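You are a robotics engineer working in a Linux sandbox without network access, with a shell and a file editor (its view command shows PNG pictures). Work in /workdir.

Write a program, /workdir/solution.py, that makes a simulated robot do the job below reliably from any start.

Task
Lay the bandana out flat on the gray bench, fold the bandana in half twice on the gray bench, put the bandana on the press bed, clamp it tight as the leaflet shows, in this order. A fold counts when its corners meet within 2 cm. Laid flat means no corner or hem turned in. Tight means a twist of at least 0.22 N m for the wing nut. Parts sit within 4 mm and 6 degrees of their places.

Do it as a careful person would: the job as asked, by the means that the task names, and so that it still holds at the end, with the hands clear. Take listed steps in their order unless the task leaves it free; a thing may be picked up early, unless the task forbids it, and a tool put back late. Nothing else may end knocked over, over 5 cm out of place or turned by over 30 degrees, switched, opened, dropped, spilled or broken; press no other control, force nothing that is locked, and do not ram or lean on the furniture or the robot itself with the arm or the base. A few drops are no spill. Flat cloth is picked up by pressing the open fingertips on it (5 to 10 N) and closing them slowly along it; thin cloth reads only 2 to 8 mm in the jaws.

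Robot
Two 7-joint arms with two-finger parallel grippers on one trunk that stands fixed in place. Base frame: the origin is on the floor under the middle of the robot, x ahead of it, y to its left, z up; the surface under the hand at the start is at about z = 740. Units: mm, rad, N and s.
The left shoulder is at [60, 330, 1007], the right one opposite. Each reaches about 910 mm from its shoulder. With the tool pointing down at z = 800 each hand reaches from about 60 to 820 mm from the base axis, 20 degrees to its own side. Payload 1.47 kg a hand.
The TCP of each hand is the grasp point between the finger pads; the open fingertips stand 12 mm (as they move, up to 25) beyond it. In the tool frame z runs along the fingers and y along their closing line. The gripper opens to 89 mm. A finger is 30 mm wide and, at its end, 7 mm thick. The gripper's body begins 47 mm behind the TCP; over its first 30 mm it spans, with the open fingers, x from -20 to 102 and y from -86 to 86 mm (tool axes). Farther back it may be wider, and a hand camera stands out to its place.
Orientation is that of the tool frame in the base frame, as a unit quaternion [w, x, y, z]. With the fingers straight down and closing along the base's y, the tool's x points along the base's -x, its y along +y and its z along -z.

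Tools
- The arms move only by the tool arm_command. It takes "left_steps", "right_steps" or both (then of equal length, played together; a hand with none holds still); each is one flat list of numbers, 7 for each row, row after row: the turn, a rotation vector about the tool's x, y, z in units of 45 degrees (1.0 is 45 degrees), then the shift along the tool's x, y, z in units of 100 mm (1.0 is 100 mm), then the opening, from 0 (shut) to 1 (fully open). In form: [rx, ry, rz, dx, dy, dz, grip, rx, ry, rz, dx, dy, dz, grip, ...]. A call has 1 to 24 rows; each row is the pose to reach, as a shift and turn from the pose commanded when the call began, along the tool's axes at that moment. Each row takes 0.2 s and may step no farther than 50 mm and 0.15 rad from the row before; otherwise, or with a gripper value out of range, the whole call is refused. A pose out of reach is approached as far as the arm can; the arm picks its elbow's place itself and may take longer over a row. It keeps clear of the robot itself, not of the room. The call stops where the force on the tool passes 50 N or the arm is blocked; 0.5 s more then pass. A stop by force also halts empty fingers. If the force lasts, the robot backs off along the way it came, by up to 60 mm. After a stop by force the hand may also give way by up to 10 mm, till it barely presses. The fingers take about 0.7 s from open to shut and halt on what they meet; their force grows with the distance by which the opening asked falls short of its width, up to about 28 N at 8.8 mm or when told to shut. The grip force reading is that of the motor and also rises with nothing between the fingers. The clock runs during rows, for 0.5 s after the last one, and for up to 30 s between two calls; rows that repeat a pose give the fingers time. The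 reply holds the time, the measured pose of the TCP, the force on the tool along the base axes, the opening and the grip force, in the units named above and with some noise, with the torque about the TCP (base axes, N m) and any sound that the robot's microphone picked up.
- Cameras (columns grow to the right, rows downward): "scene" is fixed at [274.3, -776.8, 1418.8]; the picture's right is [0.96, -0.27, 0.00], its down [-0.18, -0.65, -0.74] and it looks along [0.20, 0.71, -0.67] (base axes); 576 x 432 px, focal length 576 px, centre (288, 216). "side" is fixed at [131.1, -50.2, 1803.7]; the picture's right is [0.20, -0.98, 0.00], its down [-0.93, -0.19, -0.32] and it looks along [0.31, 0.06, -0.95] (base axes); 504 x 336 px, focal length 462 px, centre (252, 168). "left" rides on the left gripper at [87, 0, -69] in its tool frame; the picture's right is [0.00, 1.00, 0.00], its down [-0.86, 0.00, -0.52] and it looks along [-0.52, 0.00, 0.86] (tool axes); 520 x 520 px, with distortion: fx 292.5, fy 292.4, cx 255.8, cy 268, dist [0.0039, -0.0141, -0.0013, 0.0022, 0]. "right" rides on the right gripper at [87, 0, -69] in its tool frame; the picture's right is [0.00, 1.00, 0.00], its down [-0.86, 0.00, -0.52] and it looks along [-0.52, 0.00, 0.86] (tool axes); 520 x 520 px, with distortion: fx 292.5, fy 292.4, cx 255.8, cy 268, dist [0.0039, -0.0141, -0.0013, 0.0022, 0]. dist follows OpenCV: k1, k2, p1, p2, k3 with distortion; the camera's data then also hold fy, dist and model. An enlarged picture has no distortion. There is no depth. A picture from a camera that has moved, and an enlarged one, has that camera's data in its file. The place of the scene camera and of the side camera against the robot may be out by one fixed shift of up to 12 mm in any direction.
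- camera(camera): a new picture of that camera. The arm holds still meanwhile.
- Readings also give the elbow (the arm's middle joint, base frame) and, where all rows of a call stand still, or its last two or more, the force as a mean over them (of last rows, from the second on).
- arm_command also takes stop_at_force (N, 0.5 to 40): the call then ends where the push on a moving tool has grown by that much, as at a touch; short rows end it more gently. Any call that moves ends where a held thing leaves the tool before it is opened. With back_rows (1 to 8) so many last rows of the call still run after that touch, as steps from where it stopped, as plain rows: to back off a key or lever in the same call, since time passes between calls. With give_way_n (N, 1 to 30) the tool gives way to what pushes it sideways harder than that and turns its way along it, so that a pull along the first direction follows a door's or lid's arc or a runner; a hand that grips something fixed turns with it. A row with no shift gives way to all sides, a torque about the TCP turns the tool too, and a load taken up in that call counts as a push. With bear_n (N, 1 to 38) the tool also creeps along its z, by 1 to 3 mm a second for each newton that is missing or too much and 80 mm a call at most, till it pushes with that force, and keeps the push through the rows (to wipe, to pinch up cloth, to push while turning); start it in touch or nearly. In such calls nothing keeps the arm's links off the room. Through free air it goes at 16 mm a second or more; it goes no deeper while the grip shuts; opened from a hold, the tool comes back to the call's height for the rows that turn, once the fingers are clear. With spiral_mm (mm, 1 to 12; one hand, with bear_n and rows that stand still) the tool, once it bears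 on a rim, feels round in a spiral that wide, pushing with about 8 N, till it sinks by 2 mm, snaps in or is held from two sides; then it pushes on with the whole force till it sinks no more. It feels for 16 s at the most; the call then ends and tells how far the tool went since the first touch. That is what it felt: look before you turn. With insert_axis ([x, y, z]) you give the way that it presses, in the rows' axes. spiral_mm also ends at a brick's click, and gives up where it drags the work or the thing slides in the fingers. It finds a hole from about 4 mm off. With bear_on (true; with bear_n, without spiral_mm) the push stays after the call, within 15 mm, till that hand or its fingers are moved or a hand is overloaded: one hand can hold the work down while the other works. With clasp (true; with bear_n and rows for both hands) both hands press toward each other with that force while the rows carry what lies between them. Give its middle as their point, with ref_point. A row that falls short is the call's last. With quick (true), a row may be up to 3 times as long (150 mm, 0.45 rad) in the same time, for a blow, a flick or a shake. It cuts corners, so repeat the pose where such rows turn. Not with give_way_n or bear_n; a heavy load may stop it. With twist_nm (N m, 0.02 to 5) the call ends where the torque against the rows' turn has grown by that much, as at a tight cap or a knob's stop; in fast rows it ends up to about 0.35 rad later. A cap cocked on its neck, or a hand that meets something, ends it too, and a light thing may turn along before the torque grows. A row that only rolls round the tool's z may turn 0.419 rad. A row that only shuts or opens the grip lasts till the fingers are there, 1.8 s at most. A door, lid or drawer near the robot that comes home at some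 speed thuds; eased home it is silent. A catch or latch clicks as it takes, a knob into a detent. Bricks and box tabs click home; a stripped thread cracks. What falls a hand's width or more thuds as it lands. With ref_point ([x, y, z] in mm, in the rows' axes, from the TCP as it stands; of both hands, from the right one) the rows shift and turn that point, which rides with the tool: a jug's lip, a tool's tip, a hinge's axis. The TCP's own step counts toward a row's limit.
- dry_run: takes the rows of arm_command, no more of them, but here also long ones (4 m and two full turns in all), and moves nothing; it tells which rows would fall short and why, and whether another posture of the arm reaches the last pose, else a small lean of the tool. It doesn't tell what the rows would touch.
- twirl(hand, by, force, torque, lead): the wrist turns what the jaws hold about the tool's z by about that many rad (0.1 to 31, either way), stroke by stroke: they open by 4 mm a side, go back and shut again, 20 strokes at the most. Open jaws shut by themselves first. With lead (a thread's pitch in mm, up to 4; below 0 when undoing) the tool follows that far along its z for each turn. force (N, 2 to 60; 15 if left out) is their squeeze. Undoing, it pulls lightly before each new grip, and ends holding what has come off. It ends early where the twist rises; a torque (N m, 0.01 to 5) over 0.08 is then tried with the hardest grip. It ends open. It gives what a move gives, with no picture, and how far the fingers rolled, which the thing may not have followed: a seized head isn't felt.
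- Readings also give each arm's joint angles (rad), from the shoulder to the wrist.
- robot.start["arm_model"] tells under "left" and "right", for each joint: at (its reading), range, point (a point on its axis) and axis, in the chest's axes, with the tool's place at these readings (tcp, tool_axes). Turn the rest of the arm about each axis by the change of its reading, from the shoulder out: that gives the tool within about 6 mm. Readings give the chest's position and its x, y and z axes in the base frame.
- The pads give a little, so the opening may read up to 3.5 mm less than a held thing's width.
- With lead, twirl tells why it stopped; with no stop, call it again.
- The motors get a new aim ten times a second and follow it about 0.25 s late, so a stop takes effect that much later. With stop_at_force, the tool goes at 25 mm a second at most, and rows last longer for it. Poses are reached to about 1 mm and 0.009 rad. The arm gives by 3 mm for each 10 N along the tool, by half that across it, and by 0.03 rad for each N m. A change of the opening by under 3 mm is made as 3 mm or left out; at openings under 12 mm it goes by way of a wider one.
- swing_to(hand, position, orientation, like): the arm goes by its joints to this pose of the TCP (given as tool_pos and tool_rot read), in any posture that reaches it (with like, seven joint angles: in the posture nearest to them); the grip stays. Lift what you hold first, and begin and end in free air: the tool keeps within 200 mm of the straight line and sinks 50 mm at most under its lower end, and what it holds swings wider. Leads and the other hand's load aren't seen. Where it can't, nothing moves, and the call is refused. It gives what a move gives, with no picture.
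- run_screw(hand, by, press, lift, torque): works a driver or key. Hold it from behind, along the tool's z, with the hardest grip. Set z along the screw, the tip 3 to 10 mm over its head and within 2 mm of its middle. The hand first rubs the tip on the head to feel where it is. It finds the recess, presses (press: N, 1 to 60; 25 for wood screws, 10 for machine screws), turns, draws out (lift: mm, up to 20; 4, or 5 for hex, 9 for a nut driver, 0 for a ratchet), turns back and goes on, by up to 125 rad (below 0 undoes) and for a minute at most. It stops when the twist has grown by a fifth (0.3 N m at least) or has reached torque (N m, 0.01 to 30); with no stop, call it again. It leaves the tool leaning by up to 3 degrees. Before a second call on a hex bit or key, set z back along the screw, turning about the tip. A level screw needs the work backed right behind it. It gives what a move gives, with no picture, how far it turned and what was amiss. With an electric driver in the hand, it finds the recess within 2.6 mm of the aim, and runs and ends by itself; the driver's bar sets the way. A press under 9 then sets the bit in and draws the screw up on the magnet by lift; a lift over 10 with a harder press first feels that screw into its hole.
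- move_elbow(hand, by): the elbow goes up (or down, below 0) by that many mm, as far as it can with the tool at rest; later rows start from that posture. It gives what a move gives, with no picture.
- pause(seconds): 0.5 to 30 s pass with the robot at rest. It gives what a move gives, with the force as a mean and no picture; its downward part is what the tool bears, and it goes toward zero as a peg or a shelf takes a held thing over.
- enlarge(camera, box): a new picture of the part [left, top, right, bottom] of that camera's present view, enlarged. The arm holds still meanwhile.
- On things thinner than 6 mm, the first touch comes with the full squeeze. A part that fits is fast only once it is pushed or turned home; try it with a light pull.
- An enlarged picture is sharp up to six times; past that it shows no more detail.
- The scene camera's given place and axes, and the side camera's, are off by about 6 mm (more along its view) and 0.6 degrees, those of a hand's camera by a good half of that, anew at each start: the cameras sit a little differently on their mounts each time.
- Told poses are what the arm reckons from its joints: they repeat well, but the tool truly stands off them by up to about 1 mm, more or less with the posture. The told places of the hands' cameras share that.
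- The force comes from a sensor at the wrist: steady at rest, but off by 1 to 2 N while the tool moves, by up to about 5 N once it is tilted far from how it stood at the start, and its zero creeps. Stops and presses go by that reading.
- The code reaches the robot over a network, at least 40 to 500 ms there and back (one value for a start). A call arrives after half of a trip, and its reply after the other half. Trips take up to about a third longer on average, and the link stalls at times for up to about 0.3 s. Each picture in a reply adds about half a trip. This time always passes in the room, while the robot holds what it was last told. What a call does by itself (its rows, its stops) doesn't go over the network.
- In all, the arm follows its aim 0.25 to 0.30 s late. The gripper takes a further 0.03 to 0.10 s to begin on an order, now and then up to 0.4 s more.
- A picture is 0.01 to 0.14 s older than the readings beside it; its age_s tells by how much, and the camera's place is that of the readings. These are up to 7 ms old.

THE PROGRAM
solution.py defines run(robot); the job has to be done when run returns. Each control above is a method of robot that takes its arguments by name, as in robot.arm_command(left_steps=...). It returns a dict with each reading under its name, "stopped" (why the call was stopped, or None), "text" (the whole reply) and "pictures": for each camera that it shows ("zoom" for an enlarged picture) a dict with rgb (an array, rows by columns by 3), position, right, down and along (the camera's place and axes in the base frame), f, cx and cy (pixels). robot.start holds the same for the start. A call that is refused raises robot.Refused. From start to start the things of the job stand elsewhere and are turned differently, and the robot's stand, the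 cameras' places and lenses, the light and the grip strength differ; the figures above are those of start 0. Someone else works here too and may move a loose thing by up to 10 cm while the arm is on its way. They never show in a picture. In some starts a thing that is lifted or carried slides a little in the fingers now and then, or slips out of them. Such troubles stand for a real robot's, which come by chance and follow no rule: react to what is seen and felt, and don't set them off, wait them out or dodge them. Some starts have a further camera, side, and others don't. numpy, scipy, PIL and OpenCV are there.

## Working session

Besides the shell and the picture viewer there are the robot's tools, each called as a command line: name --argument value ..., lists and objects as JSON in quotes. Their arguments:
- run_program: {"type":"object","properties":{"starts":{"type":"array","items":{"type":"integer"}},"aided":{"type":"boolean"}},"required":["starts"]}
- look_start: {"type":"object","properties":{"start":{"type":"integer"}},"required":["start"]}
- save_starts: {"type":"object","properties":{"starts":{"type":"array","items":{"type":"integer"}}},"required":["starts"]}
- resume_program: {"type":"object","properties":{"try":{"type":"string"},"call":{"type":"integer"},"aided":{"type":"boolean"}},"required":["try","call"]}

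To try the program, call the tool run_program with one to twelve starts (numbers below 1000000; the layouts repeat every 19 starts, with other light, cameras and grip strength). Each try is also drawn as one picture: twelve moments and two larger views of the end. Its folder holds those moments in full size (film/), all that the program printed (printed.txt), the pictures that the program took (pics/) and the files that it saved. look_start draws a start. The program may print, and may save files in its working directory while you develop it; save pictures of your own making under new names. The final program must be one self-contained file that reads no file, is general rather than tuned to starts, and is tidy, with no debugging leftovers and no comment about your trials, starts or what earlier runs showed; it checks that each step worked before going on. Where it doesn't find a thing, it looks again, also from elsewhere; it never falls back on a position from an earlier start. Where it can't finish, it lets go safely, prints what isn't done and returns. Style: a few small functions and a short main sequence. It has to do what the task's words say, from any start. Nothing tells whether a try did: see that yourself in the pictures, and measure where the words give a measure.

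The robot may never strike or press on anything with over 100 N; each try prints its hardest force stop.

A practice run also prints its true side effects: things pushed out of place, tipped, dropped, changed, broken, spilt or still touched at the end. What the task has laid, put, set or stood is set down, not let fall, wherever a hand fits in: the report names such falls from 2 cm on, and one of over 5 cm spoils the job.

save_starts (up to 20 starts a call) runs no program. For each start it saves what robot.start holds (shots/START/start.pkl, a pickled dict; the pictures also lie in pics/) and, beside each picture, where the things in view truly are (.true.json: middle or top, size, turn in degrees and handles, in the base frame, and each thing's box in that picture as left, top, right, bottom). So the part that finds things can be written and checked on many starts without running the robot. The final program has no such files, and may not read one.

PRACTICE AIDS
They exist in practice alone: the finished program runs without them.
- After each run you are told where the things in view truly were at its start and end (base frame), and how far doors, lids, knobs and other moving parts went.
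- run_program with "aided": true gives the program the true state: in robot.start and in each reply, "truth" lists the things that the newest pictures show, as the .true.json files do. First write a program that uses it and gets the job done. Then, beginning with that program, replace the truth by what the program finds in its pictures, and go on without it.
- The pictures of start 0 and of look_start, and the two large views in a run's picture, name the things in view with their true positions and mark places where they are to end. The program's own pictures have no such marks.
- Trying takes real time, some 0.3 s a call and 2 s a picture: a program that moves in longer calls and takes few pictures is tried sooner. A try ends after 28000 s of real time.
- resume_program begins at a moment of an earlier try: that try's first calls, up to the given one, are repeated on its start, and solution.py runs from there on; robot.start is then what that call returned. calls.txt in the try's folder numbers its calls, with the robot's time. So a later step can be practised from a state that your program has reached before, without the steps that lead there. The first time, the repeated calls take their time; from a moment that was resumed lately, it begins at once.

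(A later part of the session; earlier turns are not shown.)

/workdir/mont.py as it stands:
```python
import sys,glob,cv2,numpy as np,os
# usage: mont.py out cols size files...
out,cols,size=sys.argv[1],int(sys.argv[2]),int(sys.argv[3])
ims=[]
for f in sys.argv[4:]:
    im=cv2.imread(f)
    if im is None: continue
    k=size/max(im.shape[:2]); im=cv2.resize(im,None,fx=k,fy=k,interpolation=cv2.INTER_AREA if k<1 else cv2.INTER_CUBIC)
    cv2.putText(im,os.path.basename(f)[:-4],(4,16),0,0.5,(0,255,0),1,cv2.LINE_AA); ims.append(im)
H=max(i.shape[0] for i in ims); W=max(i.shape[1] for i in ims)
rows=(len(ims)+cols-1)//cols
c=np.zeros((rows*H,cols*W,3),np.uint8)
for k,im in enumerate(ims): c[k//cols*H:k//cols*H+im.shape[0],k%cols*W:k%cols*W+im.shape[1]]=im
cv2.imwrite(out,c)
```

```bash
cd /workdir && for s in 103 104; do echo == $s; grep -E '^(PECK|SEAT|FELT|AIM|STUDS|NUT|PICK|NOT SIT|STOPPED|CLOSER right (washer|wings))' runs/042_start$s/log.txt | cut -c1-200 | head -62; done
```

```text
== 103
STUDS [array([ 392.9, -134.3]), array([ 672.9, -134. ])]
PICK left plate floor 768.0 [528.2 489.9 769.4 178.9  -0.   -0.    0. ] 13.9 [ 0.7 -0.2  0.7]
PICK left collar floor 748.2 [614.5 558.8 754.4 180.1  -0.   -0.    0. ] 22.1 [ 0.3 -0.4  0.9]
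PICK right collar floor 740.0 [405.4  43.8 740.1 -90.    0.1  -0.    0. ] 22.1 [-0.6  0.8  1. ]
PECK collar 0 False [-0.3 -0.2] -6.1 [-0.7  1.   1.1] [0.04, 0.02, 0.0] 22.1
SEAT collar 756.0 757.1 [-1.2  0.9  1.6] [-0.2 -0.1  0. ] 22.1
STUDS [array([ 393. , -134.1]), array([ 673.2, -134. ])]
PICK left collar floor 748.0 [444.6 562.1 754.  179.9   0.   -0.1   0. ] 22.1 [ 0.4 -0.6  0.8]
PICK right collar floor 740.1 [404.5  43.7 740.3 -90.    0.    0.    0. ] 22.1 [-0.8  1.3  0.7]
PECK collar 0 False [ 0.  -0.1] -6.2 [-0.9  1.   0.7] [0.03, -0.04, 0.01] 22.1
SEAT collar 756.0 758.7 [-0.9  1.   1.7] [-0.2 -0.1  0. ] 22.1
STUDS [array([ 393.2, -134.3]), array([ 673., -134.])]
PICK right plate floor 751.6 [469.6 123.7 753.3 -89.6   0.    0.    0. ] 13.9 [-0.6  1.3  0.9]
PICK right plate floor 751.8 [468.8 123.6 753.3 -89.8  -0.    0.    0. ] 13.9 [-0.9  1.1  0.9]
PECK plate 0 False [0.1 0. ] -6.2 [-0.8  1.5 -0.4] [0.03, 0.01, -0.05] 13.9
SEAT plate 763.0 760.9 [0.1 1.2 3.7] [-0.2 -0.1 -0. ] 13.9
FELT plate 791.0 789.7
STUDS [array([ 392.9, -134.3]), array([ 672.7, -134.2])]
PICK left puck floor 748.0 [354.5 388.9 750.3 149.9   0.    0.    0. ] 38.3 [ 0.2 -2.6  4.6]
PICK right puck floor 740.1 [ 468.8  123.2  741.1 -180.     0.     0.     0. ] 37.0 [-0.8  1.4  0.9]
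PECK puck 0 False [ 0.1 -0.1] -5.9 [-0.9  1.4  0.7] [-0.05, -0.04, 0.0] 37.0
SEAT puck 775.7 775.2 [-0.8  1.1  1.7] [-0.2 -0.1  0. ] 37.0
FELT puck 793.7 792.3001000292085
STUDS [array([ 392.9, -134.1]), array([ 672.7, -133.7])]
PICK left bar floor 748.0 [530.8 625.2 750.7 178.9  -0.    0.    0. ] 28.1 [ 0.8 -0.3  0.5]
PICK right bar floor 740.3 [ 469.7  122.1  742.9 -180.2    0.     0.     0. ] 28.1 [-0.6  1.4  1.2]
PICK right bar floor 740.2 [ 469.4  124.   742.8 -180.1    0.     0.     0. ] 28.1 [-0.6  1.1  1.5]
PECK bar 0 False [-0.  0.] -5.4 [-0.7  0.7  0.7] [-0.02, 0.04, -0.01] 28.1
SEAT bar 792.8 793.4 [-1.   1.   1.8] [-0.2 -0.1 -0. ] 28.1
FELT bar 808.8001000292085 808.6004494956659
STUDS [array([ 393. , -134.3]), array([ 673. , -133.9])]
PICK left washer floor 747.9 [681.4 429.1 761.9 189.  -48.   -0.    0. ] 23.8 [0.8 0.1 0.6]
AIM 0.92 0.74 [0.7 0.5] [0.  0.2] 1 [ 384.7 -122.8  841.6  125.7  -48.     0.     0. ]
PECK washer 0 False [0.4 0. ] -6.3 [0.8 0.  0.8] [0.02, 0.04, -0.02] 23.1
CLOSER right washer 0.92 [ 393.4 -134.3] off 0.3 0 0 1.04
STUDS [array([ 392.7, -133.8]), array([ 672.9, -134. ])]
PICK left washer floor 747.9 [621.7 430.5 762.  190.2 -48.    0.1   0. ] 23.1 [1.  0.3 0.8]
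AIM 0.80 0.73 [0.  0.7] [ 0.  -0.2] 1 [ 661.3 -125.5  840.7  142.9  -48.1    0.     0. ]
PECK washer 0 False [ 0.3 -0. ] -6.1 [1.  0.1 0.8] [0.01, 0.02, -0.02] 23.1
CLOSER right washer 0.94 [ 672.9 -133.7] off 0.3 0 0 1.04
STUDS [array([ 392.5, -134.1]), array([ 672.9, -134. ])]
FELT bar 808.6004494956659 808.3000500150545
PICK left nut floor 748.1 [348.9 535.1 748.7 180.   -0.    0.    0. ] 37.0 [ 1.1 -0.4  0.2]
PICK left nut floor 740.1 [472.5 116.7 740.7 102.    0.   -0.1   0. ] 38.0 [ 1.  -0.7  0.4]
PICK left nut floor 740.1 [473.2 135.3 740.7 135.1   0.   -0.    0. ] 15.5 [ 1.2 -0.2  0.2]
PICK left nut floor 740.3 [469.2 114.6 740.9 102.1  -0.1  -0.    0. ] 38.3 [ 0.9 -0.6  0.4]
PICK left nut floor 740.3 [477.9 146.5 741.4 225.    0.1   0.1   0. ] 37.6 [ 1.1 -0.7  0. ]
PICK left nut floor 740.1 [472.7 113.2 740.9 114.    0.    0.    0. ] 38.3 [ 1.3 -0.3  0.2]
PICK left nut floor 740.4 [466.4 125.9 741.1  90.   -0.1  -0.    0. ] 33.3 [ 1.  -0.7 -0.2]
PICK right nut floor 740.0 [482.7 115.4 741.  -24.   -0.1   0.1   0. ] 15.5 [-0.8  1.   1.8]
NUT touch [ 392.4 -134.2  817.7  -39.9    0.1    0.1    0. ] 1.180200048011443 [-0.5  1.2  1.8]
NUT first [ 392.5 -134.8  806.6 -290.1    0.1   -0.1    0. ] [ 0.  -1.3  1.8] [-0.2 -0.1 -0. ] None
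PICK left nut floor 740.3 [763.5 524.  742.6 195.   -5.9  -0.1   0. ] 38.3 [ 1.3 -1.3  2.4]
PICK left nut floor 740.1 [480.  114.7 748.5 107.8  -0.3  -0.9   0. ] 15.5 [ 3.7  0.3 11.3]
PICK right nut floor 740.0 [476.2 141.  740.9 -89.9  -0.    0.    0. ] 15.8 [-1.1  0.7  3.7]
NUT touch [ 673.2 -134.2  824.5  -39.9   -0.1   -0.     0. ] 1.270049943763297 [-1.   0.6  2.1]
NUT first [ 672.9 -134.3  818.8 -290.1    0.2    0.     0. ] [-1.3  0.6  4.1] [-0.1 -0.1  0. ] None
CLOSER right wings 0.59 [ 673.2 -134. ] off 0.3 12 0 0.955
STOPPED 7 [ 673.6 -133.9  812.1 -162.8   -0.1   -0.2    0. ] [-2.2  0.5  1.6] [-0.11, -0.19, 0.02] 15.5 stopped in row 13 (right hand): the torque grew by the amount asked; the commanded pose is now t
CLOSER right wings 0.49 [ 395.2 -131.1] off 4.0 8 0 1.005
STOPPED 5 [ 392.6 -133.5  814.8  -81.8    0.2   -0.     0. ] [-1.7  0.2  2.3] [-0.03, -0.19, 0.02] 9.2 stopped in row 2 (right hand): the held thing left the tool; the commanded pose is now the measur
CLOSER right wings 0.61 [ 673.2 -133.7] off 0.5 128 0 0.955
== 104
STUDS [array([ 292.8, -186.2]), array([ 573. , -186.9])]
PICK left plate floor 768.0 [412.3 426.  769.3 183.3  -0.1   0.    0. ] 14.0 [ 0.2 -0.1 -0.6]
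PICK left collar floor 748.1 [493.3 501.5 754.2 180.    0.    0.1   0. ] 22.1 [-0.1 -0.4 -0.5]
PICK right collar floor 740.0 [305.  -12.6 740.1 -90.    0.    0.    0. ] 22.1 [-0.1 -0.4  0.2]
PECK collar 0 False [ 0.3 -0.3] -6.3 [-0.2 -0.3  0.3] [0.02, -0.03, 0.0] 22.1
SEAT collar 756.0 757.3 [ 0.1 -0.4  0.8] [ 0.1 -0.1  0. ] 22.1
STUDS [array([ 292.9, -186.5]), array([ 573. , -186.9])]
PICK left collar floor 748.0 [323.6 492.4 754.4 180.   -0.   -0.    0. ] 22.1 [-0.6 -0.6 -0.5]
PICK right collar floor 739.9 [303.9 -12.5 740.  -90.    0.   -0.    0. ] 22.1 [-0.5 -0.5 -0.1]
PECK collar 0 False [-0.2 -0.6] -7.2 [ 0.1 -0.1 -0.1] [0.0, 0.02, -0.01] 22.1
SEAT collar 756.0 758.7 [-0.5 -0.4  1.1] [ 0.1 -0.1  0. ] 22.1
STUDS [array([ 293.1, -186.2]), array([ 573. , -186.9])]
PICK right plate floor 751.5 [405.   67.2 753.2 -90.2  -0.1   0.    0. ] 14.0 [-0.6 -0.6  0.1]
PECK plate 0 False [-0.2 -0.1] -6.3 [-0.8 -0.3 -1.4] [-0.03, -0.03, 0.01] 14.0
SEAT plate 763.0 760.6 [-1.8 -0.8  3.3] [ 0.1 -0.   0. ] 14.0
FELT plate 791.0 789.600049944362
STUDS [array([ 292.4, -186.5]), array([ 573. , -186.9])]
PICK left puck floor 749.2 [290.7 359.3 750.3 105.    0.    0.    0. ] 36.9 [-0.3 -0.3 -0.6]
PICK right puck floor 740.1 [ 403.9   67.5  741.2 -180.1   -0.     0.     0. ] 38.0 [-0.6 -0.4  0.3]
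PECK puck 0 False [ 0.2 -0.3] -7.0 [-0.7 -0.2 -0.1] [-0.01, -0.03, -0.01] 38.0
SEAT puck 775.6 775.3 [-0.4 -0.4  0.4] [ 0.1 -0.1  0. ] 38.0
FELT puck 793.600049944362 792.300049944362
STUDS [array([ 292.8, -186.5]), array([ 572.9, -186.9])]
PICK left bar floor 747.8 [390.  596.4 750.4 177.3   0.   -0.    0. ] 28.1 [-0.5 -0.9  0.1]
PICK right bar floor 740.3 [ 403.6   66.7  742.7 -180.4    0.    -0.1    0. ] 28.1 [-0.5  0.   0. ]
PECK bar 0 False [0.1 0. ] -6.1 [-0.5  0.6 -0.7] [-0.04, 0.02, -0.02] 28.1
SEAT bar 792.8 793.7 [-0.7 -0.4  0.6] [ 0.1 -0.1  0. ] 28.1
FELT bar 808.800049944362 808.3008002288655
STUDS [array([ 293.4, -186.4]), array([ 573. , -187.1])]
PICK left washer floor 747.9 [509.8 372.  761.7 185.4 -48.1   0.1   0. ] 23.9 [-0.9 -0.9 -1.5]
AIM 0.93 0.75 [-0.3  1. ] [-1.  3.] 1 [ 287.4 -173.4  841.5  114.3  -48.    -0.     0. ]
PECK washer 0 False [0.1 0.2] -6.2 [ 0.4 -0.1 -3. ] [-0.03, -0.03, 0.01] 23.9
CLOSER right washer 0.93 [ 292.9 -185.7] off 0.8 0 0 1.0
STUDS [array([ 292.9, -186.2]), array([ 573.2, -186.9])]
PICK left washer floor 747.9 [569.9 375.4 761.5 185.1 -48.    0.    0. ] 23.9 [-1.  -0.7 -1.7]
AIM 0.84 0.77 [-0.7  1. ] [-0.8  2.8] 1 [ 563.3 -176.8  841.3  134.9  -48.     0.     0. ]
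PECK washer 0 False [-0.1  0.1] -6.5 [ 0.2 -0.4 -2.5] [0.01, 0.03, -0.01] 23.9
CLOSER right washer 0.91 [ 572.7 -185.9] off 1.1 0 0 1.0
STUDS [array([ 292.9, -186.4]), array([ 572.7, -187.1])]
FELT bar 808.3008002288655 808.2
PICK left nut floor 748.3 [239.7 457.9 750.3 210.    4.    0.4   0. ] 15.6 [-0.1 -0.1  0.1]
PICK right nut floor 739.8 [ 399.    55.1  741.1 -143.9   -0.    -0.     0. ] 15.6 [-0.3 -0.2  0. ]
NUT touch [ 292.9 -186.3  818.2  -40.    -0.    -0.1    0. ] 1.3000000354359145 [-0.4 -0.2  0. ]
NUT first [ 293.6 -184.9  803.5 -290.2    0.3    0.1    0. ] [-2.   3.7  4.3] [ 0.  -0.1  0. ] None
STOPPED 9 [ 292.1 -184.1  801.7 -135.1   -0.3    0.1   48. ] [-1.7  0.7  1.9] [0.09, -0.08, 0.04] 15.1 stopped in row 5 (right hand): the torque grew by the amount asked; the commanded pose is now the
PICK left nut floor 740.1 [641.8 405.8 741.4 270.   -0.   -0.    0. ] 20.0 [ 0.  -0.5 -0.6]
PICK left nut floor 740.2 [394.6  71.7 745.   24.3   0.3  -0.1   0. ] 15.6 [-1.   3.4  8.5]
PICK right nut floor 739.9 [ 410.5   86.8  740.6 -126.     0.     0.     0. ] 16.1 [-0.3 -0.6  0.1]
NUT touch [ 573.1 -187.4  825.9  -40.1    0.     0.     0. ] 0.7100000000000364 [-0.3 -0.5  0.3]
NUT first [ 573.3 -186.9  826.  -290.4    0.4   -0.     0. ] [-2.  -0.1  5.2] [ 0.1 -0.   0. ] None
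PICK right nut floor 739.8 [ 401.5   65.4  740.8 -101.9    0.     0.     0. ] 16.1 [-0.2 -0.5 -0.2]
NUT touch [ 573.6 -186.9  826.   -40.    -0.    -0.3    0. ] 0.9799499803056051 [-0.5 -0.7  0.6]
NUT first [ 573.1 -186.4  826.2 -290.    -0.1    0.2    0. ] [-0.6  0.2  2.4] [ 0.1 -0.1  0. ] None
PICK right nut floor 739.7 [ 402.7   67.   740.8 -102.1   -0.1   -0.     0. ] 16.1 [-0.4 -0.6  0.4]
NUT touch [ 572.7 -187.2  825.9  -40.2    0.    -0.1    0. ] 1.1402496443142809 [-0.5 -0.5  1. ]
NUT first [ 572.6 -187.3  826.1 -290.4    0.    -0.2    0. ] [-1.   0.2  3.1] [ 0.1 -0.1  0. ] None
PICK right nut floor 740.0 [401.8  66.3 741.1 -96.    0.    0.    0. ] 16.1 [-0.2 -0.6  0.1]
NUT touch [ 573.  -186.9  826.2  -40.     0.2   -0.3    0. ] 1.1100000000000136 [-0.1 -0.6  0.2]
NUT first [ 572.9 -186.3  826.4 -290.4    0.2    0.1    0. ] [-1.2  0.1  4.5] [0.2 0.  0. ] None
PICK right nut floor 740.3 [ 401.4   64.5  741.1 -102.     0.    -0.1    0. ] 16.1 [-0.2 -0.4  0.3]
NUT touch [ 572.8 -187.2  826.   -40.1    0.     0.     0. ] 0.8301504073544947 [-0.1 -0.7  0. ]
NUT first [ 573.  -187.2  826.2 -290.4   -0.1   -0.2    0. ] [-1.2 -1.1  4.8] [ 0.1 -0.1  0. ] None
```

```bash
cd /workdir && for s in 100 102 105 107 108 110 111; do echo == $s; grep -E '^(NUT|STOPPED|CLOSER right (wings)|PICK right nut)' runs/042_start$s/log.txt | cut -c1-130 ; done
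```

```text
== 100
PICK right nut floor 740.0 [404.4  93.  741.2 -96.   -0.    0.    0. ] 16.0 [ 0.2 -0.4  0.9]
NUT touch [ 293.4 -183.9  824.9  -39.9   -0.3   -0.2    0. ] 1.2900000000000773 [ 0.1 -0.5  0.7]
NUT first [ 292.3 -185.5  819.  -290.2   -0.4    0.3    0. ] [-2.3 -5.5  3.1] [ 0. -0.  0.] None
PICK right nut floor 739.9 [399.2  72.3 741.2 -66.    0.1   0.1   0. ] 16.0 [ 0.4 -0.7  0.8]
NUT touch [ 572.9 -183.5  824.9  -40.1    0.3   -0.2    0. ] 1.3802497599807566 [-0.1 -0.4  1.1]
NUT first [ 573.  -184.2  820.2 -290.2   -0.1    0.1    0. ] [-2.7 -2.2  3.9] [0.  0.  0.1] None
CLOSER right wings 0.60 [ 572.8 -184.1] off 0.0 4 0 0.955
STOPPED 2 [ 572.7 -184.2  812.3  -90.5    0.    -0.3    0. ] [-0.7 -0.8  1.1] [-0.04, -0.03, -0.02] 16.0 stopped in row 4 (right h
CLOSER right wings 0.67 [ 292.7 -184.3] off 0.3 4 0 0.955
STOPPED 0 [ 292.2 -184.   813.4 -199.     0.2    0.     0. ] [-0.1 -0.2  0.6] [0.04, 0.03, -0.05] 15.6 stopped in row 16 (right ha
CLOSER right wings 0.54 [ 572.8 -184.1] off 0.0 4 0 0.955
STOPPED 0 [ 573.2 -182.7  813.2 -108.1   -0.1    0.1    0. ] [-0.1  0.2  0.7] [0.08, 0.06, -0.04] 15.6 stopped in row 6 (right han
CLOSER right wings 0.64 [ 292.  -183.7] off 1.2 92 0 0.955
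STOPPED 0 [ 292.6 -184.2  813.9 -204.6    0.2   -0.2    0. ] [1.4 0.6 0.5] [0.0, -0.01, -0.04] 15.6 stopped in row 7 (right hand):
== 102
PICK right nut floor 739.9 [ 459.1   25.6  740.9 -162.1   -0.     0.1    0. ] 16.0 [-0.3  0.6 -0.2]
NUT touch [ 342.5 -237.3  824.6  -40.2    0.1   -0.2    0. ] 0.9804498671785495 [-0.3  0.6 -0.5]
NUT first [ 342.4 -237.5  818.9 -290.2    0.1   -0.1    0. ] [-0.8 -0.1  2.2] [-0.2  0.   0. ] None
PICK right nut floor 739.7 [ 465.3   36.6  740.7 -150.     0.    -0.2    0. ] 16.0 [ 0.   0.9 -1.1]
NUT touch [ 622.5 -234.8  824.8  -40.2    0.3   -0.1    0. ] 0.8909497549633443 [-0.2  1.  -0.6]
NUT first [ 621.4 -236.8  818.7 -290.5   -0.3    0.     0. ] [-5.4 -0.9  5.1] [-0.1  0.1  0. ] None
CLOSER right wings 0.62 [ 621.7 -235.2] off 0.7 0 0 0.955
STOPPED 1 [ 621.5 -235.1  813.6 -261.6    0.     0.     0. ] [ 0.7  1.  -1.2] [-0.14, 0.06, -0.06] 16.0 stopped in row 22 (right h
CLOSER right wings 0.64 [ 342.  -237.5] off 0.7 12 0 0.955
STOPPED 0 [ 342.  -237.4  813.1 -193.7    0.    -0.1    0. ] [ 0.1  1.5 -0.9] [-0.13, -0.04, -0.02] 15.7 stopped in row 16 (right 
CLOSER right wings 0.55 [ 621.7 -235.6] off 0.9 12 0 0.955
STOPPED 0 [ 621.5 -235.3  812.6 -102.3    0.1   -0.2    0. ] [-1.2  1.5  0.3] [-0.19, -0.05, -0.04] 15.7 stopped in row 6 (right h
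CLOSER right wings 0.65 [ 341.  -236.5] off 1.8 96 0 0.955
STOPPED 0 [ 341.5 -237.1  813.1 -199.1    0.1    0.1    0. ] [ 0.9  1.4 -1. ] [-0.18, -0.07, -0.05] 15.7 stopped in row 6 (right h
== 105
PICK right nut floor 739.9 [ 401.3  -73.6  741.1 -168.     0.     0.1    0. ] 16.0 [-0.6 -0.4 -1.3]
NUT touch [ 293.1 -335.2  824.6  -40.1    0.    -0.4    0. ] 1.07000000000005 [-0.5 -0.7 -1.1]
NUT first [ 293.3 -334.   818.6 -290.     0.1    0.1    0. ] [-0.9  1.9  3.2] [ 0.1 -0.1  0. ] None
PICK right nut floor 739.9 [406.5 -59.4 740.8 -89.9   0.1   0.1   0. ] 16.0 [-0.6 -1.  -1.4]
NUT touch [ 572.4 -335.1  819.   -40.     0.1    0.     0. ] 0.7606990584314417 [-1.1 -1.  -0.9]
NUT first [ 572.9 -335.3  818.1 -290.    -0.1   -0.2    0. ] [-3.4 -0.7  4.8] [0.  0.1 0. ] None
STOPPED 8 [ 572.9 -335.2  810.8 -256.9   -0.1    0.1   48. ] [-0.6 -0.5 -1.4] [0.04, -0.09, -0.06] 16.0 stopped in row 9 (right ha
CLOSER right wings 0.62 [ 572.5 -336.2] off 1.4 36 0 0.955
STOPPED 2 [ 572.4 -335.2  813.7 -160.     0.3   -0.2    0. ] [-1.5  0.2 -1.1] [0.05, -0.02, -0.06] 16.0 stopped in row 15 (right h
CLOSER right wings 0.66 [ 292.4 -336.2] off 1.2 4 0 0.955
STOPPED 0 [ 293.1 -335.2  813.1 -208.1    0.1   -0.1    0. ] [-0.3 -0.9 -1. ] [0.08, -0.15, -0.05] 15.6 stopped in row 17 (right h
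CLOSER right wings 0.56 [ 573.2 -335.6] off 0.7 112 0 0.955
STOPPED 0 [ 571.7 -335.2  813.5 -181.8    0.2   -0.3    0. ] [-0.8 -0.4 -1.1] [0.07, -0.08, -0.03] 15.6 stopped in row 6 (right ha
CLOSER right wings 0.60 [ 291.7 -335.6] off 1.4 80 0 0.955
STOPPED 0 [ 292.8 -335.5  813.1 -215.1   -0.1   -0.1    0. ] [-0.1 -0.7 -0.8] [0.07, -0.12, -0.05] 15.6 stopped in row 6 (right ha
== 107
PICK right nut floor 739.8 [ 468.6   76.8  740.8 -156.    -0.1    0.     0. ] 16.0 [-0.3  0.3  0.8]
NUT touch [ 393.3 -185.3  819.1  -39.9   -0.1   -0.     0. ] 1.0801499742044598 [-0.1  0.5  0.6]
NUT first [ 392.8 -184.2  818.2 -290.1    0.3    0.2    0. ] [-1.3  3.6  3. ] [-0.  -0.1  0. ] None
PICK right nut floor 740.3 [ 475.7   88.1  741.4 -150.     0.1   -0.1    0. ] 16.0 [-0.6 -0.2  2.8]
NUT touch [ 672.1 -184.7  823.2  -40.3   -0.1    0.1    0. ] 1.3799999999999955 [ 0.9  0.  -0.6]
NUT first [ 672.2 -184.7  818.7 -290.1    0.4   -0.     0. ] [ 1.5 -0.4  3.6] [-0.  -0.   0.1] None
STOPPED 9 [ 671.5 -186.2  810.8 -262.7    0.2   -0.    48. ] [0.8 0.4 0.8] [0.0, 0.0, -0.06] 15.7 stopped in row 10 (right hand): 
CLOSER right wings 0.63 [ 671.2 -186.5] off 2.5 28 0 0.955
STOPPED 1 [ 672.3 -186.   812.6 -167.    -0.1    0.4    0. ] [-0.3  0.2  0. ] [-0.09, -0.05, -0.06] 15.7 stopped in row 15 (right 
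CLOSER right wings 0.64 [ 390.9 -183.9] off 1.9 12 0 0.955
STOPPED 0 [ 391.7 -184.9  813.  -178.6   -0.1    0.     0. ] [-0.1  0.7  0. ] [-0.05, -0.04, -0.03] 15.7 stopped in row 14 (right 
CLOSER right wings 0.60 [ 670.6 -186.2] off 2.6 120 0 0.955
STOPPED 0 [ 671.2 -185.9  813.9 -176.6   -0.1    0.2    0. ] [-0.1 -0.4  0.2] [-0.11, 0.02, -0.06] 15.7 stopped in row 7 (right ha
CLOSER right wings 0.60 [ 390.2 -184.9] off 2.3 112 0 0.955
STOPPED 0 [ 391.5 -185.   812.8 -184.1    0.     0.     0. ] [-0.2  1.2  0.2] [-0.09, -0.06, -0.06] 15.7 stopped in row 7 (right h
== 108
PICK right nut floor 740.2 [472.8 -17.  741.2 -30.    0.   -0.    0. ] 15.9 [-0.2 -0.3  0.2]
NUT touch [ 392.1 -283.1  825.   -39.9    0.    -0.1    0. ] 1.0200000000000955 [-0.1 -0.7  0.2]
NUT first [ 392.1 -284.9  818.7 -290.4   -0.2   -0.3    0. ] [ 0.  -5.9  3.2] [-0.1 -0.   0. ] None
PICK right nut floor 739.9 [ 475.7  -17.3  741.3 -186.1    0.    -0.1    0. ] 15.9 [-0.2 -0.3  0.2]
NUT touch [ 673.  -283.5  825.9  -40.1   -0.     0.1    0. ] 1.4203496339601998 [-0.4 -0.4  0.1]
NUT first [ 671.5 -284.4  818.8 -290.2   -0.2   -0.1    0. ] [-4.4 -2.   3. ] [0.  0.1 0. ] None
CLOSER right wings 0.57 [ 671.7 -282.9] off 1.7 4 0 0.955
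STOPPED 2 [ 671.6 -283.9  812.8 -106.3   -0.3   -0.     0. ] [-1.2  0.   0.2] [-0.04, -0.03, -0.07] 15.5 stopped in row 5 (right h
CLOSER right wings 0.53 [ 391.7 -282.6] off 1.8 8 0 0.955
STOPPED 0 [ 391.5 -283.   812.2 -196.7    0.4   -0.1    0. ] [-1.2  0.   0.2] [0.01, -0.02, -0.05] 15.5 stopped in row 16 (right h
CLOSER right wings 0.56 [ 671.3 -282.9] off 1.9 0 0 0.955
STOPPED 0 [ 672.4 -282.3  812.8 -112.8   -0.1    0.3    0. ] [0.9 1.1 0.2] [0.03, -0.1, -0.04] 15.5 stopped in row 7 (right hand):
CLOSER right wings 0.55 [ 390.7 -282.9] off 2.1 92 0 0.955
STOPPED 0 [ 391.9 -283.3  813.1 -202.4    0.2   -0.2    0. ] [1.  0.2 0. ] [0.02, -0.04, -0.03] 15.5 stopped in row 7 (right hand)
== 110
PICK right nut floor 739.9 [ 457.9   -3.2  741.1 -126.1    0.     0.     0. ] 16.1 [ 0.2 -0.1  0.3]
NUT touch [ 341.6 -285.6  825.2  -40.4   -0.1    0.1    0. ] 1.229950001849943 [ 0.2 -0.5  0.2]
NUT first [ 341.6 -284.8  819.  -290.2    0.1   -0.3    0. ] [-0.6 -1.3  3.3] [-0.   0.1  0. ] None
PICK right nut floor 739.8 [ 459.3    1.3  741.1 -126.1   -0.    -0.1    0. ] 16.1 [ 0.3 -0.1  0.1]
NUT touch [ 621.  -289.5  819.4  -40.2    0.1    0.1    0. ] 1.310350014150231 [ 0.1  0.  -0.3]
NUT first [ 621.1 -289.4  818.4 -290.    -0.1   -0.1    0. ] [-1.8  0.4  3.6] [-0.1  0.1  0. ] None
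CLOSER right wings 0.60 [ 620.2 -289.8] off 1.4 8 0 0.955
STOPPED 1 [ 620.4 -289.2  811.9 -197.6    0.3   -0.2    0. ] [0.5 1.4 0.3] [0.0, 0.06, -0.05] 16.1 stopped in row 16 (right hand):
CLOSER right wings 0.66 [ 340.1 -286.7] off 1.4 12 0 0.955
STOPPED 0 [ 339.5 -285.1  813.  -200.5    0.4   -0.2    0. ] [-0.5  1.6  0.6] [-0.02, 0.09, -0.02] 15.7 stopped in row 17 (right h
CLOSER right wings 0.58 [ 620.5 -289.8] off 1.1 76 0 0.955
STOPPED 0 [ 621.1 -289.4  813.4 -220.7   -0.2   -0.1    0. ] [ 0.9 -0.2  0.3] [-0.07, 0.07, -0.02] 15.7 stopped in row 7 (right ha
CLOSER right wings 0.64 [ 339.1 -286.3] off 2.3 88 0 0.955
== 111
PICK right nut floor 740.0 [ 397.5   26.1  741.  -155.9    0.     0.     0. ] 16.1 [ 0.2  0.9 -0.1]
NUT touch [ 294.  -237.7  824.6  -40.    -0.4   -0.     0. ] 0.9900000000000091 [-0.1  0.5 -0.2]
NUT first [ 293.2 -237.   818.5 -290.1    0.4    0.2    0. ] [-3.3  4.4  2.6] [-0.1  0.1  0. ] None
PICK right nut floor 739.9 [405.3  43.4 741.  -96.    0.    0.    0. ] 16.1 [ 0.2  1.  -0.1]
NUT touch [ 572.9 -236.9  824.5  -40.2    0.1   -0.2    0. ] 1.0900000000000318 [1.5 0.8 0.1]
NUT first [ 573.  -236.4  818.2 -290.5    0.3   -0.2    0. ] [3.  1.4 2.2] [-0.1  0.1 -0. ] None
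CLOSER right wings 0.63 [ 571.7 -237.5] off 1.7 12 0 0.955
STOPPED 1 [ 571.8 -236.7  812.3 -186.2    0.4   -0.2    0. ] [-0.7  1.2 -0.2] [-0.11, 0.05, -0.06] 16.1 stopped in row 15 (right h
CLOSER right wings 0.67 [ 292.1 -239.3] off 1.4 8 0 0.955
STOPPED 0 [ 290.8 -238.3  812.9 -199.2    0.4   -0.1    0. ] [-0.5  1.5  0. ] [-0.13, 0.01, -0.03] 15.6 stopped in row 16 (right h
CLOSER right wings 0.66 [ 572.4 -237.5] off 1.2 84 0 0.955
STOPPED 0 [ 572.1 -237.   813.  -210.3    0.1    0.1    0. ] [-0.4  0.9  0.1] [-0.16, 0.04, -0.03] 15.6 stopped in row 7 (right ha
CLOSER right wings 0.65 [ 291.4 -239. ] off 1.8 92 0 0.955
STOPPED 0 [ 292.9 -239.3  813.6 -204.2   -0.1   -0.1    0. ] [0.2 1.3 0. ] [-0.19, 0.07, -0.06] 15.6 stopped in row 7 (right hand)
```

```bash
cd /workdir && awk '/^PICK right nut/{c++} c>=1{print; n++} n>34{exit}' runs/042_start104/log.txt | cut -c1-230; echo; awk '/^PICK right nut/{c++} c>=1{print; n++} n>26{exit}' runs/042_start103/log.txt | cut -c1-230
```

```text
PICK right nut floor 739.8 [ 399.    55.1  741.1 -143.9   -0.    -0.     0. ] 15.6 [-0.3 -0.2  0. ]
400 arm_c 993.6 2999s  r[398.3, 55.0, 781.4] F[-0.4, -0.3, -0.3] T0.01 w15.6 q[0.4 0.1 0.3] e1252 
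401 arm_c 998.1 3011s  r[292.6, -186.5, 854.4] F[-0.3, -0.1, 0.0] T0.02 w15.6 q[-0.5 -0.1 -1.8] e1286 
402 arm_c 1001.3 3019s {'stop_at_force': 3} r[293.1, -186.2, 843.2] F[-0.4, -0.2, 0.0] T0.02 w15.6 q[-0.5 -0.1 -1.8] e1291 
NUT touch [ 292.9 -186.3  818.2  -40.    -0.    -0.1    0. ] 1.3000000354359145 [-0.4 -0.2  0. ]
403 arm_c 1006.3 3042s {'bear_n': 4, 'twist_nm': 0.15} r[293.6, -185.0, 828.5] F[-2.0, 3.7, 4.3] T0.02 w15.6 q[-0.6  0.8  2.1] e1276 
NUT first [ 293.6 -184.9  803.5 -290.2    0.3    0.1    0. ] [-2.   3.7  4.3] [ 0.  -0.1  0. ] None
404 arm_c 1009.2 3050s  r[292.7, -186.6, 827.9] F[-0.3, -0.4, 0.0] T0.02 w48.4 q[-0.4  0.1 -0.7] e1294 
405 arm_c 1015.4 3066s {'twist_nm': 0.12} r[292.5, -186.6, 827.3] F[-0.4, 0.0, -0.1] T0.01 w47.6 q[-0.4  0.1 -0.7] e1294 
406 arm_c 1021.3 3083s {'twist_nm': 0.12} r[292.6, -186.1, 826.8] F[-0.1, -0.2, 0.4] T0.02 w47.6 q[-0.4  0.1 -0.7] e1295 
407 arm_c 1026.9 3102s {'twist_nm': 0.12} r[292.6, -186.2, 825.8] F[-0.7, 0.0, 0.3] T0.01 w47.6 q[-0.4  0.1 -0.7] e1294 
408 arm_c 1032.6 3128s {'twist_nm': 0.12} r[293.0, -185.8, 825.4] F[0.3, 0.2, 0.0] T0.02 w47.6 q[-0.4  0.1 -0.7] e1295 
409 arm_c 1038.8 3157s {'twist_nm': 0.12} r[293.5, -186.3, 825.0] F[-0.5, 0.1, 0.5] T0.03 w47.6 q[-0.4  0.1 -0.7] e1294 
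410 arm_c 1045.2 3193s {'twist_nm': 0.12} r[293.2, -186.1, 824.8] F[-0.9, -1.5, 2.5] T-0.02 w47.6 q[-0.4  0.1 -0.7] e1294 
411 arm_c 1052.2 3234s {'twist_nm': 0.12} r[293.5, -186.5, 824.5] F[-1.1, -2.2, 3.5] T-0.05 w47.6 q[-0.4  0.1 -0.7] e1294 
412 arm_c 1058.8 3278s {'twist_nm': 0.12} r[293.5, -186.6, 824.5] F[-1.6, -2.7, 5.0] T-0.05 w48.1 q[-0.4  0.1 -0.7] e1296 
413 arm_c 1066.5 3328s {'twist_nm': 0.12} r[293.7, -186.6, 824.2] F[-2.2, -4.6, 7.4] T-0.12 w48.4 q[-0.4  0.1 -0.7] e1296 
414 arm_c 1068.6 3342s {'twist_nm': 0.12} r[292.0, -184.2, 826.7] F[-1.7, 0.7, 1.9] T0.04 w15.1 q[-0.4  0.2 -0.3] e1294 stopped in row 5 (right hand): the torque grew by the amount asked; the commanded pose is now the measured one
STOPPED 9 [ 292.1 -184.1  801.7 -135.1   -0.3    0.1   48. ] [-1.7  0.7  1.9] [0.09, -0.08, 0.04] 15.1 stopped in row 5 (right hand): the torque grew by the amount asked; the commanded pose is now the measured one
415 arm_c 1070.5 3346s  r[292.2, -184.4, 861.8] F[-0.4, -0.3, 0.1] T0.01 w47.6 q[-0.6  0.2 -0.3] e1282 
416 arm_c 1075.5 3353s  l[593.1, 459.7, 983.1] F[-0.6, -0.7, -0.9] T0.0 w40.3 q[ 0.1  0.1 -0.3] e1293 r[392.7, -451.4, 924.6] F[-0.2, -0.5, 0.0] T0.02 w40.3 q[-0.4 -0.6 -1.7] e1294 
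417 pic l
TILE nut [230. 650.] 0.73 [642.2 404.2] 198
418 pic l
CHECK 0.73
419 arm_c 1083.4 3373s  l[554.7, 404.4, 843.4] F[-0.1, -0.5, -0.7] T-0.01 w40.3 q[ 0.3  0.2 -0.1] e1276 
420 pic l
CLOSER left nut 0.59 [641.9 405.5] off 1.4 198 0 1.005
421 arm_c 1091.8 3386s  l[642.0, 406.3, 843.6] F[0.2, -0.4, 0.0] T-0.01 w56.4 q[0.5 0.3 1.5] e1233 
422 arm_c 1093.1 3388s  l[641.6, 405.9, 797.1] F[-0.6, -0.3, 0.1] T0.0 w56.4 q[0.6 0.2 1.6] e1219 
423 arm_c 1097.0 3393s {'stop_at_force': 3.0} l[641.8, 405.3, 761.7] F[-0.4, -0.4, 0.0] T0.0 w56.4 q[0.7 0.2 1.6] e1204 stopped in row 16 (left hand): the force on the tool changed by as much as was asked; the commanded pose now l
424 arm_c 1099.5 3399s  l[641.7, 406.3, 766.4] F[0.0, -0.5, -0.6] T0.0 w20.0 q[0.7 0.2 1.6] e1206 
PICK left nut floor 740.1 [641.8 405.8 741.4 270.   -0.   -0.    0. ] 20.0 [ 0.  -0.5 -0.6]
425 arm_c 1100.7 3402s  l[642.0, 406.1, 782.3] F[0.1, -0.5, -0.6] T-0.01 w20.0 q[0.6 0.2 1.6] e1212 
426 arm_c 1105.0 3418s  l[403.0, 68.2, 777.6] F[-0.1, -0.5, -0.6] T0.0 w20.0 q[0.3 0.6 2.8] e1278 

PICK right nut floor 740.0 [482.7 115.4 741.  -24.   -0.1   0.1   0. ] 15.5 [-0.8  1.   1.8]
553 arm_c 1397.2 3951s  r[482.9, 115.3, 781.5] F[-0.8, 1.2, 1.3] T-0.01 w15.5 q[ 0.8  0.5 -1.6] e1182 stops so far: 1, the hardest at 50 N
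554 arm_c 1400.0 3956s  r[391.9, -134.0, 854.5] F[-0.7, 1.5, 1.5] T-0.01 w15.5 q[-0.1  0.6 -2. ] e1303 stops so far: 1, the hardest at 50 N
555 arm_c 1403.0 3960s {'stop_at_force': 3} r[392.4, -134.5, 842.7] F[-0.5, 1.2, 1.8] T0.0 w15.5 q[-0.1  0.6 -2. ] e1303 stops so far: 1, the hardest at 50 N
NUT touch [ 392.4 -134.2  817.7  -39.9    0.1    0.1    0. ] 1.180200048011443 [-0.5  1.2  1.8]
556 arm_c 1407.8 3977s {'bear_n': 4, 'twist_nm': 0.15} r[392.5, -134.8, 831.6] F[0.0, -1.3, 1.8] T-0.01 w15.5 q[-0.1  0.7  2.4] e1302 stops so far: 1, the hardest at 50 N
NUT first [ 392.5 -134.8  806.6 -290.1    0.1   -0.1    0. ] [ 0.  -1.3  1.8] [-0.2 -0.1 -0. ] None
557 arm_c 1410.8 3983s  r[392.0, -134.6, 832.9] F[-0.8, 1.1, 1.7] T-0.01 w47.5 q[-0.1  0.5 -0.7] e1301 stops so far: 1, the hardest at 50 N
558 arm_c 1417.1 3998s {'twist_nm': 0.12} r[392.6, -134.1, 831.4] F[-0.8, 1.0, 1.9] T0.0 w48.5 q[-0.1  0.5 -0.7] e1301 stops so far: 1, the hardest at 50 N
559 arm_c 1422.8 4012s {'twist_nm': 0.12} r[392.6, -134.5, 830.9] F[-0.7, 1.0, 1.6] T0.0 w47.5 q[-0.   0.4 -0.7] e1302 stops so far: 1, the hardest at 50 N
560 arm_c 1428.3 4025s {'twist_nm': 0.12} r[392.1, -133.8, 830.4] F[-1.0, 0.7, 1.3] T0.0 w47.5 q[-0.   0.4 -0.7] e1302 stops so far: 1, the hardest at 50 N
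561 arm_c 1433.7 4038s {'twist_nm': 0.12} r[392.5, -134.7, 829.5] F[-1.0, 0.7, 2.1] T-0.01 w47.5 q[-0.   0.3 -0.7] e1302 stops so far: 1, the hardest at 50 N
562 arm_c 1439.3 4051s {'twist_nm': 0.12} r[392.4, -133.8, 829.3] F[-0.9, 1.1, 1.7] T-0.01 w47.5 q[-0.   0.3 -0.7] e1302 stops so far: 1, the hardest at 50 N
563 arm_c 1445.0 4065s {'twist_nm': 0.12} r[392.5, -134.3, 828.3] F[-1.1, 1.1, 1.5] T-0.01 w48.5 q[-0.   0.3 -0.7] e1302 stops so far: 1, the hardest at 50 N
564 arm_c 1450.7 4082s {'twist_nm': 0.12} r[392.0, -134.5, 827.6] F[-0.8, 1.1, 1.6] T0.0 w47.5 q[-0.   0.3 -0.7] e1302 stops so far: 1, the hardest at 50 N
565 arm_c 1456.8 4102s {'twist_nm': 0.12} r[391.8, -134.0, 827.3] F[-0.4, 0.9, 1.8] T-0.03 w47.5 q[-0.   0.3 -0.7] e1302 stops so far: 1, the hardest at 50 N
566 arm_c 1462.6 4118s {'twist_nm': 0.12} r[392.2, -134.3, 826.5] F[-1.1, 0.9, 1.6] T-0.01 w47.5 q[-0.   0.3 -0.7] e1302 stops so far: 1, the hardest at 50 N
567 arm_c 1468.3 4133s {'twist_nm': 0.12} r[392.2, -134.5, 826.3] F[-1.0, 1.5, 1.8] T-0.01 w48.5 q[-0.   0.3 -0.7] e1302 stops so far: 1, the hardest at 50 N
568 arm_c 1470.5 4136s  r[392.1, -134.0, 861.1] F[-0.8, 1.2, 1.4] T-0.02 w48.5 q[-0.1  0.3 -0.7] e1304 stops so far: 1, the hardest at 50 N
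569 arm_c 1474.7 4141s  l[695.8, 513.8, 983.6] F[1.0, -0.9, 0.0] T0.03 w39.9 q[ 0.5 -0.1 -0.4] e1240 r[494.1, -395.9, 924.8] F[-1.0, 1.3, 1.7] T-0.01 w40.3 q[-0.1 -0.1 -1.7] e1301 stops so far: 1, the hardest at 50 N
570 pic l
TILE nut [230. 650.] 0.66 [763.1 522.9] 192
571 pic l
CHECK 0.65
572 arm_c 1483.3 4159s  l[675.9, 522.5, 843.0] F[1.6, -0.8, 0.4] T0.01 w39.9 q[ 0.7 -0.1 -0.3] e1192 stops so far: 1, the hardest at 50 N
573 pic l
CLOSER left nut 0.62 [763.4 523.9] off 1.1 192 0 0.955
```

```bash
cd /workdir && grep -n -E '^(CLOSER (left|right) nut|PICK (left|right) nut|[0-9]+ pic)|stops so far|stopped in' runs/042_start103/log.txt | awk '/nut/{print prev; print} {prev=$0}' | grep -v '^$' | cut -c1-150 | sed -n 1,70p | grep -E 'pic|nut' ; grep -m1 -B3 -A3 'stops so far' runs/042_start103/log.txt | cut -c1-300; echo; grep -B1 -E '^(CLOSER (left|right) nut|PICK (left|right) nut)' runs/042_start104/log.txt | grep -E 'pic|nut' | head -24 | cut -c1-140
```

```text
633:448 pic l
634:CLOSER left nut 0.59 [349.1 535.1] off 1.7 162 0 1.005
638:PICK left nut floor 748.1 [348.9 535.1 748.7 180.   -0.    0.    0. ] 37.0 [ 1.1 -0.4  0.2]
644:457 pic l
645:CLOSER left nut 0.59 [470.7 125.5] off 2.1 282 0 1.005
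649:PICK left nut floor 740.1 [472.5 116.7 740.7 102.    0.   -0.1   0. ] 38.0 [ 1.  -0.7  0.4]
657:468 pic r
658:CLOSER right nut 0.59 [473.  135.5] off 12.4 102 2 0.955
660:470 pic r
661:CLOSER right nut 0.57 [473.3 135.8] off 0.5 102 2 1.005
669:476 pic l
670:CLOSER left nut 0.60 [473.4 135.1] off 0.5 84 1 0.955
674:PICK left nut floor 740.1 [473.2 135.3 740.7 135.1   0.   -0.    0. ] 15.5 [ 1.2 -0.2  0.2]
681:486 pic l
682:CLOSER left nut 0.57 [467.3 123.5] off 2.7 282 2 1.005
686:PICK left nut floor 740.3 [469.2 114.6 740.9 102.1  -0.1  -0.    0. ] 38.3 [ 0.9 -0.6  0.4]
695:498 pic r
696:CLOSER right nut 0.39 [478.  147.2] off 25.0 60 3 1.005
698:500 pic r
699:CLOSER right nut 0.51 [478.  146.8] off 0.3 60 3 1.005
707:506 pic l
708:CLOSER left nut 0.48 [478.2 146.7] off 1.5 60 3 1.005
712:PICK left nut floor 740.3 [477.9 146.5 741.4 225.    0.1   0.1   0. ] 37.6 [ 1.1 -0.7  0. ]
718:515 pic l
719:CLOSER left nut 0.49 [469.  121.5] off 2.2 294 3 1.005
723:PICK left nut floor 740.1 [472.7 113.2 740.9 114.    0.    0.    0. ] 38.3 [ 1.3 -0.3  0.2]
732:527 pic r
733:CLOSER right nut 0.70 [466.3 126.5] off 4.7 240 0 0.955
741:533 pic l
742:CLOSER left nut 0.71 [466.6 126.1] off 1.4 240 0 0.955
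746:PICK left nut floor 740.4 [466.4 125.9 741.1  90.   -0.1  -0.    0. ] 33.3 [ 1.  -0.7 -0.2]
752:542 pic l
753:CLOSER left nut 0.70 [483.7 113.8] off 16.7 66 1 1.005
755:544 pic l
756:CLOSER left nut 0.65 [482.7 114.5] off 1.2 66 1 1.005
759:547 pic r
760:CLOSER right nut 0.62 [484.  114.5] off 16.6 66 1 1.005
762:549 pic r
763:CLOSER right nut 0.67 [482.7 115.2] off 1.5 66 1 1.005
767:PICK right nut floor 740.0 [482.7 115.4 741.  -24.   -0.1   0.1   0. ] 15.5 [-0.8  1.   1.8]
792:573 pic l
793:CLOSER left nut 0.62 [763.4 523.9] off 1.1 192 0 0.955
797:PICK left nut floor 740.3 [763.5 524.  742.6 195.   -5.9  -0.1   0. ] 38.3 [ 1.3 -1.3  2.4]
803:582 pic l
804:CLOSER left nut 0.56 [472.3 124.2] off 2.4 288 0 1.005
808:PICK left nut floor 740.1 [480.  114.7 748.5 107.8  -0.3  -0.9   0. ] 15.5 [ 3.7  0.3 11.3]
816:593 pic r
817:CLOSER right nut 0.63 [476.7 141.5] off 19.2 0 1 0.955
819:595 pic r
820:CLOSER right nut 0.71 [476.3 141.2] off 0.5 0 1 0.955
824:PICK right nut floor 740.0 [476.2 141.  740.9 -89.9  -0.    0.    0. ] 15.8 [-1.1  0.7  3.7]
321 arm_c 848.0 2994s {'stop_at_force': 3.0} l[354.6, 389.6, 770.6] F[0.3, -0.4, 2.0] T0.03 w50.5 q[-0.1  0.  -0.7] e1304 stopped in row 20 (left hand): the force on the tool changed by as much as was asked; the commanded pose now lies on the row's line, as far along as the tool got
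322 arm_c 850.7 2999s  l[355.3, 387.9, 775.3] F[0.2, -2.6, 4.6] T0.0 w38.3 q[-0.1  0.  -0.7] e1303 
PICK left puck floor 748.0 [354.5 388.9 750.3 149.9   0.    0.    0. ] 38.3 [ 0.2 -2.6  4.6]
323 arm_c 851.6 3001s  l[354.6, 388.4, 777.9] F[-1.5, -1.3, 5.3] T0.04 w37.0 q[-0.1  0.  -0.7] e1303 stops so far: 1, the hardest at 50 N | stopped in row 2 (left hand): the force on the tool passed its limit at 50 N (the readings are from after the stop); the commanded pose is now the measured one
324 arm_c 854.4 3008s  l[469.9, 122.7, 779.0] F[0.6, -0.5, 0.4] T0.01 w37.0 q[0.3 0.3 0.1] e1272 stops so far: 1, the hardest at 50 N
325 arm_c 856.0 3011s {'stop_at_force': 3.0} l[469.9, 123.1, 771.8] F[0.8, -0.6, 0.2] T0.01 w37.0 q[0.3 0.3 0.1] e1269 stops so far: 1, the hardest at 50 N | stopped in row 5 (left hand): the force on the tool changed by as much as was asked; the commanded pose now lies on the row's line, as far alo
326 arm_c 858.0 3014s  l[470.1, 122.6, 810.7] F[0.8, -0.2, 0.9] T0.01 w48.8 q[0.2 0.3 0. ] e1281 stops so far: 1, the hardest at 50 N

380 pic l
CLOSER left nut 0.66 [239.8 458. ] off 1.5 48 0 0.955
PICK left nut floor 748.3 [239.7 457.9 750.3 210.    4.    0.4   0. ] 15.6 [-0.1 -0.1  0.1]
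389 pic l
CLOSER left nut 0.61 [397.5  56.2] off 14.1 126 1 1.005
391 pic l
CLOSER left nut 0.58 [398.2  57.2] off 1.2 126 1 1.005
394 pic r
CLOSER right nut 0.65 [398.5  54.8] off 15.0 126 1 0.955
396 pic r
CLOSER right nut 0.65 [399.2  55.2] off 0.7 126 1 0.955
PICK right nut floor 739.8 [ 399.    55.1  741.1 -143.9   -0.    -0.     0. ] 15.6 [-0.3 -0.2  0. ]
420 pic l
CLOSER left nut 0.59 [641.9 405.5] off 1.4 198 0 1.005
PICK left nut floor 740.1 [641.8 405.8 741.4 270.   -0.   -0.    0. ] 20.0 [ 0.  -0.5 -0.6]
430 pic l
CLOSER left nut 0.71 [401.2  73.2] off 4.3 204 0 0.955
PICK left nut floor 740.2 [394.6  71.7 745.   24.3   0.3  -0.1   0. ] 15.6 [-1.   3.4  8.5]
442 pic r
CLOSER right nut 0.64 [410.2  86.2] off 18.5 144 1 0.955
444 pic r
CLOSER right nut 0.70 [410.5  86.8] off 0.7 144 1 0.955
PICK right nut floor 739.9 [ 410.5   86.8  740.6 -126.     0.     0.     0. ] 16.1 [-0.3 -0.6  0.1]
457 pic r
```

```bash
cd /workdir && R=runs/042_start; ls ${R}103/p5[0-9][0-9].png | tr '\n' ' '; python3 mont.py v/a.png 6 300 ${R}103/p470.png ${R}103/p476.png ${R}103/p533.png ${R}103/p544.png ${R}103/p549.png ${R}103/p595.png ${R}104/p380.png ${R}104/p391.png ${R}104/p396.png ${R}104/p430.png ${R}104/p444.png ${R}104/p457.png $(for s in 100 102 105 107 108 111; do n=$(grep -B6 -m1 '^PICK right nut' ${R}$s/log.txt | grep 'pic' | tail -1 | cut -d' ' -f1); echo ${R}$s/p$n.png; done); cat t7.py | head -50
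```

```text
runs/042_start103/p500.png runs/042_start103/p503.png runs/042_start103/p504.png runs/042_start103/p506.png runs/042_start103/p515.png runs/042_start103/p527.png runs/042_start103/p530.png runs/042_start103/p531.png runs/042_start103/p533.png runs/042_start103/p542.png runs/042_start103/p544.png runs/042_start103/p547.png runs/042_start103/p549.png runs/042_start103/p570.png runs/042_start103/p571.png runs/042_start103/p573.png runs/042_start103/p582.png runs/042_start103/p593.png runs/042_start103/p595.png import pickle,cv2,numpy as np,sys
sys.path.insert(0,'/workdir'); import solution as S
def load(d,n):
    p,truth,kw,_=pickle.load(open(f'{d}/p{n:03d}.pkl','rb')); p['rgb']=cv2.imread(f'{d}/p{n:03d}.png')[...,::-1].copy(); return S.Picture(p),truth
for n,half,sc in ((423,38,3),(432,38,3),(436,125,1.6),(437,34,3),(439,125,1.6),(440,34,3),(442,38,3),(444,125,1.6),(445,34,3)):
    pic,t=load('runs/040_start67',n); plan=S.Plan(pic,[400,-80],half,748,sc); m=S.Match(plan,'nut',sizes=(0.955,1.005) if half==38 else (1,))
    print(n,'%.2f'%m.score,m.xy,m.angle,[s is m.shape for s in S.SHAPES['nut']].index(True))
```

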